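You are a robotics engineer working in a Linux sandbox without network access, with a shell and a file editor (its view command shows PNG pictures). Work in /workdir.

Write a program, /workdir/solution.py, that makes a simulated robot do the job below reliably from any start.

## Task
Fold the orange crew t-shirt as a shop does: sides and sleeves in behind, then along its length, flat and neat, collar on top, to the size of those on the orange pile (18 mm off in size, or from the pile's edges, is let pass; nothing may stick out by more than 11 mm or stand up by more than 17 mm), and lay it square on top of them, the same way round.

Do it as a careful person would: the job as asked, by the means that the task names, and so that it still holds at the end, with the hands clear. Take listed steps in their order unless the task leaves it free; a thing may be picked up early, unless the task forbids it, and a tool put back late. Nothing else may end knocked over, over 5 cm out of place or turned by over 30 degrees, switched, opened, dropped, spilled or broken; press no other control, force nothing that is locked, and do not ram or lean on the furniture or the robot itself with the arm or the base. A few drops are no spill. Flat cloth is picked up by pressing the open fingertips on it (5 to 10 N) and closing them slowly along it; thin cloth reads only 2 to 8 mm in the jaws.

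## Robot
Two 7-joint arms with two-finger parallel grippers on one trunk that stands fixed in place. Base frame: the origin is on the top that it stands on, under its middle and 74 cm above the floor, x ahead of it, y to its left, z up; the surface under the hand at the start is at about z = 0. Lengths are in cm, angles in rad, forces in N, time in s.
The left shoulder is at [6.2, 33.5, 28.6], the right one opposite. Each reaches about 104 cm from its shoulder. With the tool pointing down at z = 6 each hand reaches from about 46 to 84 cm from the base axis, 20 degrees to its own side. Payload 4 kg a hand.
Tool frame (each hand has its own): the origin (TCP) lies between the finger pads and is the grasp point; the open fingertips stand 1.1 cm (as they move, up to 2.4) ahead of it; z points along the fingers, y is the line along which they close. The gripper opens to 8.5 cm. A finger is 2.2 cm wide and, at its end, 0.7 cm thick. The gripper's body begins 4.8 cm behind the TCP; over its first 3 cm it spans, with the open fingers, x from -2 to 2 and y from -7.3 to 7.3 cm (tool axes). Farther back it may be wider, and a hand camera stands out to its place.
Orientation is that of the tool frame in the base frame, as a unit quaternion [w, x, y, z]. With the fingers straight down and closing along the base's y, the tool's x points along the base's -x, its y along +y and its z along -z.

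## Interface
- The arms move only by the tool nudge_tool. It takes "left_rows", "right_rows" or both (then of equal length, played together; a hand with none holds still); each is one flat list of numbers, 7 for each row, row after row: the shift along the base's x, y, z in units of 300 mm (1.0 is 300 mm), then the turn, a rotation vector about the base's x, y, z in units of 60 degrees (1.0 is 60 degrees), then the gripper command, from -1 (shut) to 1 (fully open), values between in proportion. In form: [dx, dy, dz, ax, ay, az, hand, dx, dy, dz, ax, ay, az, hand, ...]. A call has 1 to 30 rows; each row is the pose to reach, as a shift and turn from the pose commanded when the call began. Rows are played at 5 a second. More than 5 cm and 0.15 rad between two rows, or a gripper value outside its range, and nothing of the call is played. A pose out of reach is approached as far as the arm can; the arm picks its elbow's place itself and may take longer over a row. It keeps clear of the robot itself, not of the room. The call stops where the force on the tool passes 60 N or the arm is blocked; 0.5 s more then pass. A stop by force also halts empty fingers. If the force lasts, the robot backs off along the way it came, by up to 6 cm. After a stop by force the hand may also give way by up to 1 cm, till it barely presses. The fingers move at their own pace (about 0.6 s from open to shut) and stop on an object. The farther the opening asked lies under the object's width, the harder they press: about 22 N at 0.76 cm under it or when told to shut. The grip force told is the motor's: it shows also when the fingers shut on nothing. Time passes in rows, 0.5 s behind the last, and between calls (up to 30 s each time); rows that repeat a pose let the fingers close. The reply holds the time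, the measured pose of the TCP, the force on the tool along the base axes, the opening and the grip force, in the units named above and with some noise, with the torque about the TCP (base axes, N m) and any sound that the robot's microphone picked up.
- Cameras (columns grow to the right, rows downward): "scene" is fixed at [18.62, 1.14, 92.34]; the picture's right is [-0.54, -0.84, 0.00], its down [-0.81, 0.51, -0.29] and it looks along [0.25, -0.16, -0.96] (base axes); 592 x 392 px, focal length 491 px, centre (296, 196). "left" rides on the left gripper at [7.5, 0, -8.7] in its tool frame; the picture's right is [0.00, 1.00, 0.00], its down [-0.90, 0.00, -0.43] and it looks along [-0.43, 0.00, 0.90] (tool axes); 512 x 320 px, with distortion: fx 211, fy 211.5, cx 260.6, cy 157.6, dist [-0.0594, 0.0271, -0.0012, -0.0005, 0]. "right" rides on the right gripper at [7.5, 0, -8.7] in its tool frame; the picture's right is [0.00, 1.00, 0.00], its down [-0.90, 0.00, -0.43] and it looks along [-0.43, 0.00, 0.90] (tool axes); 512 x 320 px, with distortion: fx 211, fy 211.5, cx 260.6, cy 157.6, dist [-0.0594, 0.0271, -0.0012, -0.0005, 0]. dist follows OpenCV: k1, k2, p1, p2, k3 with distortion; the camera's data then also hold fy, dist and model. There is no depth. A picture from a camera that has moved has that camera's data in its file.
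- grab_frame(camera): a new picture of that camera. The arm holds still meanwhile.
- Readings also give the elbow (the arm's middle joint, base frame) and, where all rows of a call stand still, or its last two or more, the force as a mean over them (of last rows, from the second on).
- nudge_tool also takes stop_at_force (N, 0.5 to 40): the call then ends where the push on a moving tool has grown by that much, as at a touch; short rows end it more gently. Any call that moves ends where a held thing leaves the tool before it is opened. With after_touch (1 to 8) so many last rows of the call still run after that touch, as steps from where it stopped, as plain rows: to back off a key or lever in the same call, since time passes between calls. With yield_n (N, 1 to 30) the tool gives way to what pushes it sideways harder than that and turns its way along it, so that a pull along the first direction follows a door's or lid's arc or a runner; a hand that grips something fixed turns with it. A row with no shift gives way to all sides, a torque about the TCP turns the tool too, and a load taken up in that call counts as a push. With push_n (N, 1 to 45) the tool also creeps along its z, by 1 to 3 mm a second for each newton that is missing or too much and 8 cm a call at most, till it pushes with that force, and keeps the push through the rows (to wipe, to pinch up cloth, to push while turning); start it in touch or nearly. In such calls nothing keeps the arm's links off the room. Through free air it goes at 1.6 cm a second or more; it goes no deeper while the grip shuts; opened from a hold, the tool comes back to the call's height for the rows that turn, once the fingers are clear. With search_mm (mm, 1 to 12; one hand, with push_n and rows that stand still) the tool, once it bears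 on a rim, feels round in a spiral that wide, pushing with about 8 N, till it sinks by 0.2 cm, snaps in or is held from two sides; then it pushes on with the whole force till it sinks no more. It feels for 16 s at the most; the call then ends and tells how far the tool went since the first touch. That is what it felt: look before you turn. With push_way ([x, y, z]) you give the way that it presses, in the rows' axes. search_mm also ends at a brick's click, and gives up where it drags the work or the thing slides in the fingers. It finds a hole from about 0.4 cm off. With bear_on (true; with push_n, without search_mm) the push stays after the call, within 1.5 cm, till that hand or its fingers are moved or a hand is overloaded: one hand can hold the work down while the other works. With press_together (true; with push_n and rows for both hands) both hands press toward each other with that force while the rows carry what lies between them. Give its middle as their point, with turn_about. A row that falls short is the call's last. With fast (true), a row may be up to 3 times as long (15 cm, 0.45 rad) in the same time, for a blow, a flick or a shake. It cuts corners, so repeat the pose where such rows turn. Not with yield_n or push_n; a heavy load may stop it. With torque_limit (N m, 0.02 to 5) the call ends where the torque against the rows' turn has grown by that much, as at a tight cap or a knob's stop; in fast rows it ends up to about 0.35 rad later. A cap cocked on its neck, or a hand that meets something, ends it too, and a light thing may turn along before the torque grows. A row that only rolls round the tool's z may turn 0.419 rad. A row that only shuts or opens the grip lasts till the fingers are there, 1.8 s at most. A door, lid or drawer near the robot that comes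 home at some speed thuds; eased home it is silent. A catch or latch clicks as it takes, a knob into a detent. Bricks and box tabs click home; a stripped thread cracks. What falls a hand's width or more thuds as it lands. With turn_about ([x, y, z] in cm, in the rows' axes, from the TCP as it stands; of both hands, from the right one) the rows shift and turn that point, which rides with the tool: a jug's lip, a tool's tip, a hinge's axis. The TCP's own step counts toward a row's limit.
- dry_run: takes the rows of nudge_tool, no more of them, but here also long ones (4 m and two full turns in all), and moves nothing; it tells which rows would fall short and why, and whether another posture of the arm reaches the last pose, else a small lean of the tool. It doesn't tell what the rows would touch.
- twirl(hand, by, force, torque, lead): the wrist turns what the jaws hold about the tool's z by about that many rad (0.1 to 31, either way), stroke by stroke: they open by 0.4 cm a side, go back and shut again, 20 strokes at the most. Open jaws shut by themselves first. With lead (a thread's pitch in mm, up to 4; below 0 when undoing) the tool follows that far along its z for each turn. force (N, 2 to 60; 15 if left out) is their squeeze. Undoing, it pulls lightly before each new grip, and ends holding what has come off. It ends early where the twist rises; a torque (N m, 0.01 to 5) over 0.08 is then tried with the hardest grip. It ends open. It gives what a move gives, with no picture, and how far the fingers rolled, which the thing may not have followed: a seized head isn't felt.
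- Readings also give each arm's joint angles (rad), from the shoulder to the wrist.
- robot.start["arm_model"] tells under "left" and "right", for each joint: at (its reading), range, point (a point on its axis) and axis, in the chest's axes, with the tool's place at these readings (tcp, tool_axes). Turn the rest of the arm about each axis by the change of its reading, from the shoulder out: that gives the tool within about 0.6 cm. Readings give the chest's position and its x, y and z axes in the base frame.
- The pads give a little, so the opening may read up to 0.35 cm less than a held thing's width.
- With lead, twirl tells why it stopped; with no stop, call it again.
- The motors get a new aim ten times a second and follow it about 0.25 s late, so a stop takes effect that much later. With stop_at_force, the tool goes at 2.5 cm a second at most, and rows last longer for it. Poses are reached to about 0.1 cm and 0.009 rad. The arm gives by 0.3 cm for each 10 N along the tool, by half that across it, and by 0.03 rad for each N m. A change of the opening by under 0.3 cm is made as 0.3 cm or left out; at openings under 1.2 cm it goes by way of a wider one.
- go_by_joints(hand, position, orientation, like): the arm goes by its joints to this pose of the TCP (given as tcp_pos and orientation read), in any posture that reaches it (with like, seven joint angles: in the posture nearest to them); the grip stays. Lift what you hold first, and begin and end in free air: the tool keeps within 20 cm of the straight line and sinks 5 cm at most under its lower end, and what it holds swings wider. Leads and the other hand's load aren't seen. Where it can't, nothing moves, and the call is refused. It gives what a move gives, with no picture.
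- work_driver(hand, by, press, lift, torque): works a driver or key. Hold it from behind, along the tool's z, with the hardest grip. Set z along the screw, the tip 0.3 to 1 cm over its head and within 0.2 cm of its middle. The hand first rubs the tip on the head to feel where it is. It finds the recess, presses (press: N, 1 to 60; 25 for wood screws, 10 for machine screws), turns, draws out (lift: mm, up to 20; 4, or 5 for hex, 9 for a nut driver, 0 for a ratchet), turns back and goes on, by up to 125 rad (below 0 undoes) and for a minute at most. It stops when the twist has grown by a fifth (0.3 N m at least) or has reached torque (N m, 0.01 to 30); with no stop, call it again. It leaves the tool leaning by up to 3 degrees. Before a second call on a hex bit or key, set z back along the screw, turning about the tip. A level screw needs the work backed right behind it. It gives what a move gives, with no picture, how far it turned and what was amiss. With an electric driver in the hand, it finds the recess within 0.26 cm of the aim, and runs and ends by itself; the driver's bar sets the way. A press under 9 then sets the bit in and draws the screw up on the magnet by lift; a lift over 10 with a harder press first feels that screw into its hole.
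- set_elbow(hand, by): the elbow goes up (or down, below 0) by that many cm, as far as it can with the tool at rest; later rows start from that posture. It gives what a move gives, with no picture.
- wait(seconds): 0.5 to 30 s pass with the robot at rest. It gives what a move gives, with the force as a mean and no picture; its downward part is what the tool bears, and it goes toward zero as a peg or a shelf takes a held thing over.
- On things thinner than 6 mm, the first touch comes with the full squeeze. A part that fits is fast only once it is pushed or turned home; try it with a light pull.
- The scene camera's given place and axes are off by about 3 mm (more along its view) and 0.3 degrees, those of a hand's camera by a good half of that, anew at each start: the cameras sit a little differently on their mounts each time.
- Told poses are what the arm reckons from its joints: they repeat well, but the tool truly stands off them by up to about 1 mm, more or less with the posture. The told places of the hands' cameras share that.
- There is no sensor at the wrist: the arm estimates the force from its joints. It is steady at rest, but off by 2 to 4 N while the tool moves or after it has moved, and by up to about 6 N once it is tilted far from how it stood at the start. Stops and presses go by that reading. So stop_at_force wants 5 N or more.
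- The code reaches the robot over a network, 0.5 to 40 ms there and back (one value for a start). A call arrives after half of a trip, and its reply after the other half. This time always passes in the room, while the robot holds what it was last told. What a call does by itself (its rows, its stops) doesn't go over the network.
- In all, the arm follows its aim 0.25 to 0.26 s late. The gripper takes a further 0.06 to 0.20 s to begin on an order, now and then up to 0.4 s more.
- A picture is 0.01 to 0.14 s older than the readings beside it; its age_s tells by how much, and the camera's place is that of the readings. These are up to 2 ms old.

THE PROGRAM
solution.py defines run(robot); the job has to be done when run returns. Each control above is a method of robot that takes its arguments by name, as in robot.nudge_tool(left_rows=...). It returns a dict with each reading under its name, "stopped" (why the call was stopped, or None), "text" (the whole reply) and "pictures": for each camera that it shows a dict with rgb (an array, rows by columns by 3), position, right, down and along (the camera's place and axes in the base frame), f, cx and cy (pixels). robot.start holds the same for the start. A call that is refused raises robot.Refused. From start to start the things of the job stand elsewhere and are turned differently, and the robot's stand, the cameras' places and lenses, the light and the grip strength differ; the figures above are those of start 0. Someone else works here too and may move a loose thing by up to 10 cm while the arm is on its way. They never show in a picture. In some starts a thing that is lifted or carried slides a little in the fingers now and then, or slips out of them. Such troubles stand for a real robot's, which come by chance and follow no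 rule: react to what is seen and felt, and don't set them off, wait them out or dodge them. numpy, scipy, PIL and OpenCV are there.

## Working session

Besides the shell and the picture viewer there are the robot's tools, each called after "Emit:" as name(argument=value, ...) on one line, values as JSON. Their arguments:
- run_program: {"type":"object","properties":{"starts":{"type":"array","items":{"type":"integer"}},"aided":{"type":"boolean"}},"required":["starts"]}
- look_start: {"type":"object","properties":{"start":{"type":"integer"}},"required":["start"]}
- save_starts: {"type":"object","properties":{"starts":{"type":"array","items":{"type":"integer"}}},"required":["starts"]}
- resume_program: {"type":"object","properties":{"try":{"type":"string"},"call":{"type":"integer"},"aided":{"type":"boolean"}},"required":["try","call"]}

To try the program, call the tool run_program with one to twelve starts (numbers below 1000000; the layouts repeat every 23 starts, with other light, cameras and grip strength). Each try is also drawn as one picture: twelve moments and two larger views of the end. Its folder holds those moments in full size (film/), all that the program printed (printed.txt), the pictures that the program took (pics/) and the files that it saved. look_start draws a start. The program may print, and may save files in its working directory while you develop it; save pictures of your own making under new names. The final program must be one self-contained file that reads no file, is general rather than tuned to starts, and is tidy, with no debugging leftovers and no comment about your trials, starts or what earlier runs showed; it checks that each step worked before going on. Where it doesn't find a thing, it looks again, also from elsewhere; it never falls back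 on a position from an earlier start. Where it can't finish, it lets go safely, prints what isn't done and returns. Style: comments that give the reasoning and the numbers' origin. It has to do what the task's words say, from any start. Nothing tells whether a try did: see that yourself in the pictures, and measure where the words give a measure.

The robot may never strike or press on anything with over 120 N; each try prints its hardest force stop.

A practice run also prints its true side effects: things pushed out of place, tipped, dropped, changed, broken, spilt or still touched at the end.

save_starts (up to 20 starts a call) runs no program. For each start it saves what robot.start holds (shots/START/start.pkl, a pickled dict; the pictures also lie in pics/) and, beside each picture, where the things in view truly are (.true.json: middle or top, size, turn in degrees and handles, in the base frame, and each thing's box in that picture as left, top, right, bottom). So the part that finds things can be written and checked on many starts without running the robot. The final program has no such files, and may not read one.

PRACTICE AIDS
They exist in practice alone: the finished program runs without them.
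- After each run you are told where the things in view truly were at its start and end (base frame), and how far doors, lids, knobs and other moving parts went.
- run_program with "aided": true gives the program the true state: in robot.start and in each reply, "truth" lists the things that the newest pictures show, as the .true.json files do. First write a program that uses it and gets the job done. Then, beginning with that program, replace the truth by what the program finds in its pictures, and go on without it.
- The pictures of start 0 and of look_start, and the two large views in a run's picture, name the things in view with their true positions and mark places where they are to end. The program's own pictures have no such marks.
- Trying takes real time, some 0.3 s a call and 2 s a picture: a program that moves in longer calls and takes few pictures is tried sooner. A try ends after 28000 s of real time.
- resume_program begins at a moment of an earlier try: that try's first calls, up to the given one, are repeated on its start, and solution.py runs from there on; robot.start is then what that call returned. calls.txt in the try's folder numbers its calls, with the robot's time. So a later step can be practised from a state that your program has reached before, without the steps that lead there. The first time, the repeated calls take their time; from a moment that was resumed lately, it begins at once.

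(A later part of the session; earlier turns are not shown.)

```bash
cd /workdir; cat src/e_shirt.py; cat dev/mk.sh; cat dev/dbg.py dev/dbg2.py dev/full.py; cat dev/ed.py; cat dev/seq.sh
```

```text
# ----------------------------------------------------------------- the shirt

# The shirt as measured lying flat: u runs from the hem to the collar, v across.
HEM, ARMPIT, TIP, SEAM, NECK = np.array([(0, 17.7), (31, 17.25), (38.4, 26.5), (43.3, 14.5), (47.7, 5.6)])
HALF_OUTLINE = np.array([HEM, ARMPIT, (30.8, 21.1), TIP, SEAM, NECK, (46.8, 2.5)])
OUTLINE = np.concatenate([HALF_OUTLINE, HALF_OUTLINE[::-1] * [1, -1]])
MIRROR = np.array([1.0, -1.0])
SLEEVE_TOP = np.array([42.0, 17.7])         # on its upper edge, in line with the shirt's side
DIAGONAL = norm(TIP - HEM * MIRROR)
LENGTH = NECK[0]
SLAB_MIDDLE = 36.4              # where the pile's shirts have their middle, going by the print
HALF_WIDTH = 9.6                # with both sides folded in; the last fold spreads it to the pile's
STRIP = np.array([(0, 1), (LENGTH, 1), (LENGTH, -1), (0, -1)]) * [1, HALF_WIDTH]


def along_rim(polygon, step=1.0):
    """Points at even steps round a polygon."""
    closed = np.concatenate([polygon, polygon[:1]])
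    way = np.r_[0, np.cumsum(norm(np.diff(closed, axis=0)))]
    return np.column_stack([np.interp(np.arange(0, way[-1], step), way, c) for c in closed.T])


def inside(polygon, points):
    """Signed distance of points to a polygon's rim, positive inside."""
    contour = polygon.astype(np.float32)
    return np.array([cv2.pointPolygonTest(contour, (float(x), float(y)), True)
                     for x, y in points.reshape(-1, 2)]).reshape(points.shape[:-1])


def spread_over(polygon, step=6.0):
    """Points evenly over a polygon, with its corners."""
    points = Grid(polygon.min(0) + 1, polygon.max(0), step).xy.reshape(-1, 2)
    return np.concatenate([points[inside(polygon, points) > 0], polygon])


def shirt_in(frames, first, second):
    """The shirt's own frame, where it trails behind two held points of its +v side."""
    t = unit(first - second)
    own = Frame((first + second) / 2, t, -left_of(t))
    return Frame(frames.world(own.local(np.zeros(2))), *(frames.way(np.array([own.first[k], own.second[k]])) for k in (0, 1)))


class Cloth:
    """The shirt in a view: its cells and its rim. For each point of the rim: whether it
    is a true edge on the bare top, and the way that points out of the cloth."""
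    STEP = 0.5                  # between the rim's points

    def __init__(self, view, bench):
        self.view, grid = view, view.grid
        cloth = view.cloth & (bench.depth(grid.xy) > -4)
        by_pile = bench.pile.distance(grid.xy)
        # Cloth on both sides of the pile may be one piece that lies across it.
        labels, count = ndimage.label(cloth | (~view.known & (by_pile < 5)))
        areas = np.bincount(labels[cloth], minlength=count + 1) * grid.cell ** 2
        self.area = areas.max()
        if self.area < 100:             # even a tight heap covers twice that
            raise Trouble("the shirt is not in sight")
        self.mask = cloth & (labels == areas.argmax())
        self.mask &= grid.morph(grid.morph(self.mask, cv2.MORPH_OPEN, 1.0), cv2.MORPH_DILATE, 4.0)
        self.cells = grid.xy[self.mask]
        self.centre = self.cells.mean(0)
        self.depth = grid.depth(self.mask)
        self.sure = view.known & (bench.depth(grid.xy) > 0.5)
        self.sure[[0, -1]] = self.sure[:, [0, -1]] = False
        self.rim = rim = along_rim(ndimage.gaussian_filter1d(grid.outline(self.mask), 1.5, 0, mode="wrap"), self.STEP)
        _, self.extent, self.turn = cv2.minAreaRect(rim.astype(np.float32))
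        self.true_edge = grid.read(grid.depth(self.sure), rim) > 0.7
        self.unseen = (~self.true_edge & (bench.depth(rim) > 2) & (bench.pile.distance(rim) > 5)).sum() * self.STEP
        # Within 4 cm of an edge point: where the cloth's weight lies, and its share,
        # which is a half on a straight edge and a quarter at a square corner.
        disc = grid.disc(4.0).astype(np.float32)
        self.share, *middle = (grid.read(cv2.filter2D((self.mask * layer).astype(np.float32), -1, disc / disc.sum()), rim)
                               for layer in (1.0, grid.xy[..., 0], grid.xy[..., 1]))
        self.out = unit(rim - np.column_stack(middle) / self.share[:, None])
        self.corners = np.flatnonzero((self.share == ndimage.minimum_filter1d(self.share, 11, mode="wrap"))
                                      & (self.share < 0.44))
        self.print_area = (view.print * self.mask).sum() * grid.cell ** 2
        # A whole print lying flat covers 60 cm2 and correlates with its pattern by 0.9.
        self.print_frame, match = find_print(view, self.mask)
        for picture in view.pictures if self.print_area > 42 and match < 0.88 else ():
            # Where it lies high, it shows double at the seam of two pictures.
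            alone = TopView([picture], bench, self.print_frame.origin, 20, 1.5, bench.pile.box(1.5))
            found = find_print(alone, grid.read(self.depth, alone.grid.xy) > 0)
            self.print_frame, match = max((self.print_frame, match), found, key=lambda pair: pair[1])
        self.shirt = None
        if self.print_area > 42 and match > 0.85:
            self.shirt = facing(self.print_frame.world((SLAB_MIDDLE, 0)), bearing(-self.print_frame.first))

    def nearest(self, xy):
        """The rim's point that lies nearest to a place, corners preferred."""
        return (norm(self.rim - xy) + 15 * self.share).argmin()

    def gap(self, xy, hidden=1.5):
        """How far points (the last axis but one) lie off the cloth's edge, on average;
        those that do not show count as `hidden`."""
        grid = self.view.grid
        return np.where(grid.read(self.sure.astype(np.float32), xy) > 0.5, np.abs(grid.read(self.depth, xy)), hidden).mean(-1)

    def flanks(self):
        """Stretches of the rim that look like the shirt's side: from the hem's corner by the
        armpit's notch to the sleeve's tip, and on along the shoulder. They come as their
        unlikeness and the two points of the rim by which to lift them. Held by the sleeve's
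        very tip the chest may pleat, so a point 9.5 cm beyond it is better; but only where
        the shoulder lies open, or that edge is a fold of several layers."""
        rim, share, count, found = self.rim, self.share, len(self.rim), []
        hollow = dot(np.roll(rim, 6, 0) + np.roll(rim, -6, 0) - 2 * rim, self.out)
        notches = np.flatnonzero((hollow == ndimage.maximum_filter1d(hollow, 15, mode="wrap")) & (hollow > 1.2))
        for armpit, way in itertools.product(notches, (1, -1)):
            options = []
            for hem, tip in itertools.permutations(self.corners, 2):
                side, sleeve = (way * steps % count * self.STEP for steps in (armpit - hem, tip - armpit))
                if not (18 < side < 38 and 7 < sleeve < 20):
                    continue
                first = unit(rim[armpit] - rim[hem])
                frame = Frame((0, 0), first, left_of(first) * np.sign(left_of(first) @ self.out[armpit]))
                frame.origin = rim[armpit] - frame.way(ARMPIT)
                beyond, neck = ((tip + way * int(far / self.STEP)) % count for far in (9.5, 22))
                shorter = frame.local(rim[hem])[0]      # pleats shorten the side; nothing lengthens it
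                off = [shorter / (5 if shorter > 0 else 2), (side - ARMPIT[0] + shorter) / 2,
                       norm(frame.local(rim[tip]) - TIP) / 4, norm(frame.local(rim[beyond]) - SLEEVE_TOP) / 4,
                       *short(0.27, share[[hem, tip]]) / 0.08]
                options.append((norm(np.array(off)), tip, beyond, neck, hem))
            for unlike, tip, beyond, neck, hem in sorted(options)[:1]:
                shoulder_open = norm(rim[neck] - rim[armpit]) > 18
                found += [(unlike, (beyond, hem)), (unlike + 0.6, (tip, hem))] if shoulder_open else [(unlike, (tip, hem))]
        return found

    def corner_pairs(self):
        """The like for any two corners that are about as far apart as a side's ends."""
        pairs = [(norm(self.rim[a] - self.rim[b]), [a, b]) for a, b in itertools.combinations(self.corners, 2)]
        return [(abs(apart - norm(TIP - HEM)) / 8 + 6 * short(0.2, self.share[ends]).sum(), tuple(ends))
                for apart, ends in pairs if 30 < apart < 43]

    def fit_corner(self, shirt):
        """Fit the flat shirt's hem and side to the cloth round their corner, from a frame
        on. Returns the new frame and the gap that is left within 10 cm of the corner."""
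        grid, rim = self.view.grid, along_rim(OUTLINE)
        away = norm(rim - HEM)
        weights, sure = np.exp(-(away / 14) ** 2), self.sure.astype(np.float32)

        def misfit(change):
            xy = shirt.moved(HEM, change[:2], change[2]).world(rim)
            return weights * grid.read(self.depth, xy) * grid.read(sure, xy)

        def slopes(change):     # over steps that are longer than a cell's grain
            return np.column_stack([(misfit(change + step) - misfit(change - step)) / 0.4 for step in 0.2 * np.eye(3)])

        first = np.r_[self.rim[self.nearest(shirt.world(HEM))] - shirt.world(HEM), 0.0]
        change = optimize.least_squares(misfit, first, slopes, loss="cauchy", f_scale=0.6, x_scale=[1, 1, 2]).x
        fitted = shirt.moved(HEM, change[:2], change[2])
        return fitted, self.gap(fitted.world(rim[away < 11])) + short(6.0, norm(change[:2])) + short(20.0, abs(change[2]))

    def fit_shoulder(self, shirt):
        """The like for the shoulder and the collar, which lie within 3 cm of where the print says."""
        rim = along_rim(OUTLINE, 0.5)
        rim = rim[(rim[:, 0] > 40) & (rim[:, 1] > -NECK[1]) & (rim[:, 1] < SEAM[1])]
        u, v, turn = (a.ravel() for a in np.meshgrid(np.arange(-3, 1.7, 0.2), np.arange(-3, 3.1, 0.25), np.arange(-12, 13, 4)))
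        frames = shirt.moved((LENGTH, 0), shirt.way(np.c_[u, v]), turn)
        gaps = self.gap(frames.world(rim), 0.4)
        best = (gaps + 0.08 * ((v / 3) ** 2 + (turn / 12) ** 2)).argmin()
        return frames[best], 1.5 * gaps[best]       # a small gap here already puts the collar off the middle

    def sides(self, frame, places):
        """Where the cloth begins and ends along the frame's second axis, at places on its first."""
        u, v = frame.local(self.cells).T
        rows = [v[np.abs(u - place) < 0.5] for place in places]
        return np.array([(row.min(), row.max()) if len(row) else (0.0, 0.0) for row in rows])

    def strip(self):
        """The frame of a shirt with its sides folded in, its length and its sides."""
        first = heading(self.turn + 90 * (self.extent[1] > self.extent[0]))
        first *= np.sign((self.print_frame.origin - self.centre) @ first) or 1
        frame = Frame(self.centre, first, left_of(first))
        for _ in range(2):
            hem, neck = np.percentile(frame.local(self.cells)[:, 0], [0.3, 99.9])
            places = hem + np.arange(2.0, 39.0)
            slope, offset = np.polyfit(places - hem, self.sides(frame, places).mean(1), 1)
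            first = unit(frame.way((1, slope)))
            frame = Frame(frame.world((hem, offset)), first, left_of(first))
        return frame, neck - hem, self.sides(frame, np.arange(2.0, 43.0))
#!/bin/bash
# mk.sh exp.py : build a development solution.py
cd /workdir
cat src/[a-y]_*.py dev/dbg.py dev/dbg2.py > solution.py
for f in "$@"; do cat dev/$f >> solution.py; done
cat >> solution.py <<'X'

def run(robot):
    spy=Spy(robot)
    try: body(spy)
    except Exception: log(traceback.format_exc())
    finally: spy.save()
X
python3 -c "import ast;ast.parse(open('solution.py').read())"
# development helpers, appended to the program's parts
import os, time, pickle, traceback
def log(*a):
    with open('log.txt','a') as f: print(*a,file=f)
def start_no():
    import re
    return int(re.findall(r'start(\d+)',os.getcwd())[-1])
class Spy:
    def __init__(s,robot):
        s.robot=robot; s.start=robot.start; s.Refused=robot.Refused; s.n=0; s.pics=[]; s.tag=''; s.truth={}; s.last=robot.start; s.t0=time.time()
        s.note(robot.start)
        if 'arm_model' not in s.start:
            log('resumed; keys',list(s.start))
            s.start={**pickle.load(open(f'/workdir/shots/{start_no()%23}/start.pkl','rb')),**s.start}
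    def note(s,r):
        for t in r.get('truth',[]) or []:
            if 'crew' in t['name']: s.truth['shirt']=t
            elif 'folded' in t['name'] and t['centre'][2]>2: s.truth['pile']=t
    def __getattr__(s,name):
        f=getattr(s.robot,name)
        def call(**k):
            t=time.time(); s.n+=1
            try: r=f(**k)
            except Exception as e:
                log(f'#{s.n} {name} REFUSED {e}'); raise
            s.note(r)
            if name=='grab_frame':
                s.pics.append((f'#{s.n} {s.tag}',k['camera'],dict(r['pictures'][k['camera']],joints={h:s.last[h+'_joint angles'] for h in HANDS},truth=dict(s.truth))))
                t=s.truth.get('shirt',{})
                log(f'#{s.n} pic[{len(s.pics)-1}] {k["camera"]} {s.tag}',*[t.get(x) for x in('own_corners','neck','lies_open','top_z')])
            elif 'time' in r:
                s.last=r
                hs=[h for h in HANDS if h+'_rows' in k or k.get('hand')==h] or HANDS
                log(f'#{s.n} {name[:5]} {s.tag} t={r["time"]} real={time.time()-t:.0f}',*[f"{h[0]}:{np.round(r[h+'_tcp_pos'],1).tolist()} F{r[h+'_wrist_force']} o{r[h+'_opening']}" for h in hs],(r['stopped'] or '')[:110])
            return r
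        return call
    def save(s):
        pickle.dump(s.pics,open('pics.pkl','wb')); log('END real',round(time.time()-s.t0),'sim',s.last['time'])
_shown=[0]
def show(grid,rgb,name,marks=(),lines=(),box=None):
    im=np.ascontiguousarray(rgb[::-1,::-1].astype('u1')); k=2 if grid.cell>=.2 and im.shape[0]<400 else 1
    im=cv2.resize(im,None,fx=k,fy=k,interpolation=cv2.INTER_CUBIC)
    def px(p):
        i=(np.asarray(p)[:2]-grid.low)/grid.cell
        return int((grid.shape[1]-.5-i[1])*k),int((grid.shape[0]-.5-i[0])*k)
    for j,l in enumerate(lines): cv2.polylines(im,[np.array([px(p) for p in l])],True,[(0,255,0),(0,255,255),(255,0,255)][j%3],1)
    for j,p in enumerate(marks):
        cv2.circle(im,px(p),3,(0,0,255),-1); cv2.putText(im,str(j),px(p),0,.45,(255,255,255),1)
    _shown[0]+=1
    cv2.imwrite(f'top_{_shown[0]:02d}_{name}.png',im[:,:,::-1])
def variant():
    import fcntl
    with open('/workdir/dev/queue.txt','r+') as f:
        fcntl.flock(f,fcntl.LOCK_EX); L=f.read().split(); f.seek(0); f.truncate(); f.write(' '.join(L[1:]))
    log('variant',L[:1]); return L[0] if L else 'a'
def plan_pic(self,plan,name,poly=None):
    b=self.bench; k=2; g=b.grid; im=np.stack([(b.depth(g.xy)>0)*(90+90*(b.clearance>0))]*3,-1).astype('u1'); im=np.ascontiguousarray(cv2.resize(im,None,fx=k,fy=k)[::-1,::-1])
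    px=lambda p:(int((g.shape[1]-.5-(p[1]-g.low[1]))*k),int((g.shape[0]-.5-(p[0]-g.low[0]))*k))
    cv2.fillPoly(im,[np.array([px(p) for p in b.pile.corners()])],(60,120,200))
    if poly is not None: cv2.polylines(im,[np.array([px(p) for p in poly])],True,(0,0,0),1)
    for h,P in plan.poses.items():
        c=(255,0,0) if h=='left' else (0,0,255); cv2.polylines(im,[np.array([px(p) for p,r in P])],False,c,1); cv2.circle(im,px(P[0][0]),4,c,1); cv2.circle(im,px(max(P,key=lambda t:t[0][2])[0]),3,c,-1)
    _shown[0]+=1; cv2.imwrite(f'plan_{_shown[0]:02d}_{name}.png',im[40:-40,30:-30])
def _note(self,*a):
    if isinstance(a[-1],Plan): plan_pic(self,a[-1],a[0],getattr(self,'poly',None)); a=a[:-1]
    log('NOTE',*[np.round(x,1).tolist() if isinstance(x,(np.ndarray,float)) and np.size(x)>1 else (round(float(x),2) if isinstance(x,float) else x) for x in a],'cpu',round(time.process_time()))
_states=[]
def mosaic(view):
    P=view.grid.points(view.z); rgb=np.zeros((*view.grid.shape,3)); ws=np.zeros(view.grid.shape)+1e-30
    for p in view.pictures:
        seen,c=p.sample(P,p.rgb); w=seen*(unit(p.eye-P)[...,2]/norm(p.eye-P)*50)**12; rgb+=c*w[...,None]; ws+=w
    return rgb/ws[...,None]
def _show(self,cloth,name,lines=(),marks=None):
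    v=cloth.view; t=self.rig.robot.truth.get('shirt'); b=self.bench
    c=np.clip(((cloth.centre-v.grid.low)/v.grid.cell).astype(int),0,None); n=int((40 if cloth.area>620 or 'lane' in name else 22)/v.grid.cell); lo=np.maximum(c-n,0); rgb=mosaic(v)[lo[0]:c[0]+n,lo[1]:c[1]+n]
    g=Grid(v.grid.low+lo*v.grid.cell,v.grid.low+(lo+rgb.shape[:2])*v.grid.cell-1e-6,v.grid.cell)
    k=v.grid.read(np.arange(v.known.size).reshape(v.known.shape).astype('f4'),cloth.rim[cloth.true_edge],0).astype(int)
    full=mosaic(v); full.reshape(-1,3)[k]=(0,255,0); rgb=full[lo[0]:c[0]+n,lo[1]:c[1]+n]
    show(g,rgb,name,(t['own_corners']+[t['neck']] if t else []) if marks is None else marks,[None][:0]+list(lines))
    log('SEE',name,'area',round(cloth.area),'print',round(cloth.print_area),'unseen',cloth.unseen,'centre',np.round(cloth.centre,1))
    spy=self.rig.robot; ids=[[i for i,(_,_,d) in enumerate(spy.pics) if d['rgb'] is p.rgb] for p in v.pictures]
    _states.append(dict(name=name,pics=[i[0] for i in ids if i],centre=(v.grid.xy[0,0]+v.grid.xy[-1,-1])/2,pile=b.pile.__dict__,normal=b.normal,offset=b.offset,clearance=b.clearance,walls=self.rig.walls,colours=dict(b.colours),truth=t,call=spy.n))
    pickle.dump(_states,open('states.pkl','wb')); pickle.dump(spy.pics,open('pics.pkl','wb'))
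Job.note=_note; Job.show=_show
def why(g,ways):
    out=[];T={}
    for h,W in ways.items():
        arm=g.arms[h]; best=None
        for price,poses,note in W:
            for sw in SWIVELS:
                q=arm.postures(poses[0][0][None],poses[0][1][None],np.array([sw])); row=[]
                for k,(p,r) in enumerate(poses):
                    p0,r0=poses[max(k-1,0)]; w=(0,'')
                    for f in(.25,.5,.75,1):
                        goal=p0+(p-p0)*f; q=arm.follow(q,goal[None],(Rotation.from_rotvec(turn_between(r0,r)*f).as_matrix()@r0)[None],3); s=arm.spheres(q)
                        m=np.minimum(q-arm.low,arm.high-q)[0]; wl=g.walls; g.walls=[]; a=g.strain(h,q,s)[0]; g.walls=wl; b=g.strain(h,q,s)[0]-a; j=(short(m,.2)/.15).max()**2
                        c={'j%d'%m.argmin():j,'wall':b,'near':a-j,'miss':3*short(.3,norm(arm.forward(q)[0][0]-goal))}; kk=max(c,key=c.get); w=max(w,(sum(c.values()),kk))
                    row.append(w)
                if best is None or max(row)[0]<max(best)[0]: best=row; P=poses
        out.append(h+' '+' '.join(f'{k}:{v:.1f}{n}@{np.round(P[k][0]).tolist()}' for k,(v,n) in enumerate(best) if v>.7) if best else h+' noway')
    return ' | '.join(out)
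_choose=Rig.choose
def _ch(self,prices,build,*a,**k):
    try: return _choose(self,prices,build,*a,**k)
    except Trouble:
        for i in np.argsort(prices)[[0,3,12,40] if len(prices)>40 else [0]]: log('WHY',round(float(prices[i]),2),why(self,build(i)))
        raise
if os.environ.get('WHY'): Rig.choose=_ch

def _top(self,view,name,lines=()):
    t=self.rig.robot.truth; sh=t.get('shirt'); show(view.grid,mosaic(view),name,sh['own_corners']+[sh['neck']] if sh else [],lines)
    if sh and 'pile' in t:
        P=facing(t['pile']['centre'][:2],t['pile']['yaw']-90)
        log('TRUTH c',P.local(np.array(sh['centre'][:2])).round(1),'top',sh['top_z'],'corners',P.local(np.array(sh['corners'])[:,:2]).round(1).tolist(),'own',P.local(np.array(sh['own_corners']+[sh['neck']])[:,:2]).round(1).tolist(),'pile moved',self.bench.pile.local(P.origin).round(1))
Job.show_top=_top
_reliefs=[]
_close=Job.close_pictures
def close_pictures(self,slab):
    pics=_close(self,slab); spy=self.rig.robot; base=slab.top-THICK if slab.top>4 else 0.
    _reliefs.append(dict(name='pile' if base else 'table',pics=list(range(len(spy.pics)-6,len(spy.pics))),slab=slab.__dict__,base=base,truth=dict(spy.truth),call=spy.n))
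    pickle.dump(_reliefs,open('reliefs.pkl','wb')); pickle.dump(spy.pics,open('pics.pkl','wb'))
    return pics
Job.close_pictures=close_pictures
Job.dev_relief=lambda self,packet:attempt(self.close_pictures,packet)
def body(robot):
    j=Job(robot)
    try: j.do(int(open('/workdir/dev/steps.txt').read())); log('RESULT done')
    except (Trouble,Lost) as w: log('RESULT not done',w)
    robot.wait(seconds=.5)
def sub(p,a,b):
    p='/workdir/'+p; s=open(p).read(); assert s.count(a)==1,(p,a,s.count(a)); open(p,'w').write(s.replace(a,b))
def between(p,a,z,b):
    p='/workdir/'+p; s=open(p).read(); i=s.index(a); j=s.index(z,i) if z else len(s); open(p,'w').write(s[:i]+b+s[j:])
A,B,C,D,E,F,G=('src/'+n+'.py' for n in('a_base','b_rig','c_see','d_bench','e_shirt','f_hands','g_job'))
#!/bin/bash
for d in /workdir/runs/$1*; do s=${d##*start}; echo "== ${d##*/} L$((s%23))"; grep -E "^SEE|NOTE (Trouble|onpile)|RESULT|Error" $d/log.txt | sed 's/ cpu [0-9]*//' | awk '/^SEE/{printf "%s%s/%s ",$2,$4,$6;next}{printf "[%s] ",substr($0,6,110)}END{print ""}'; done
```

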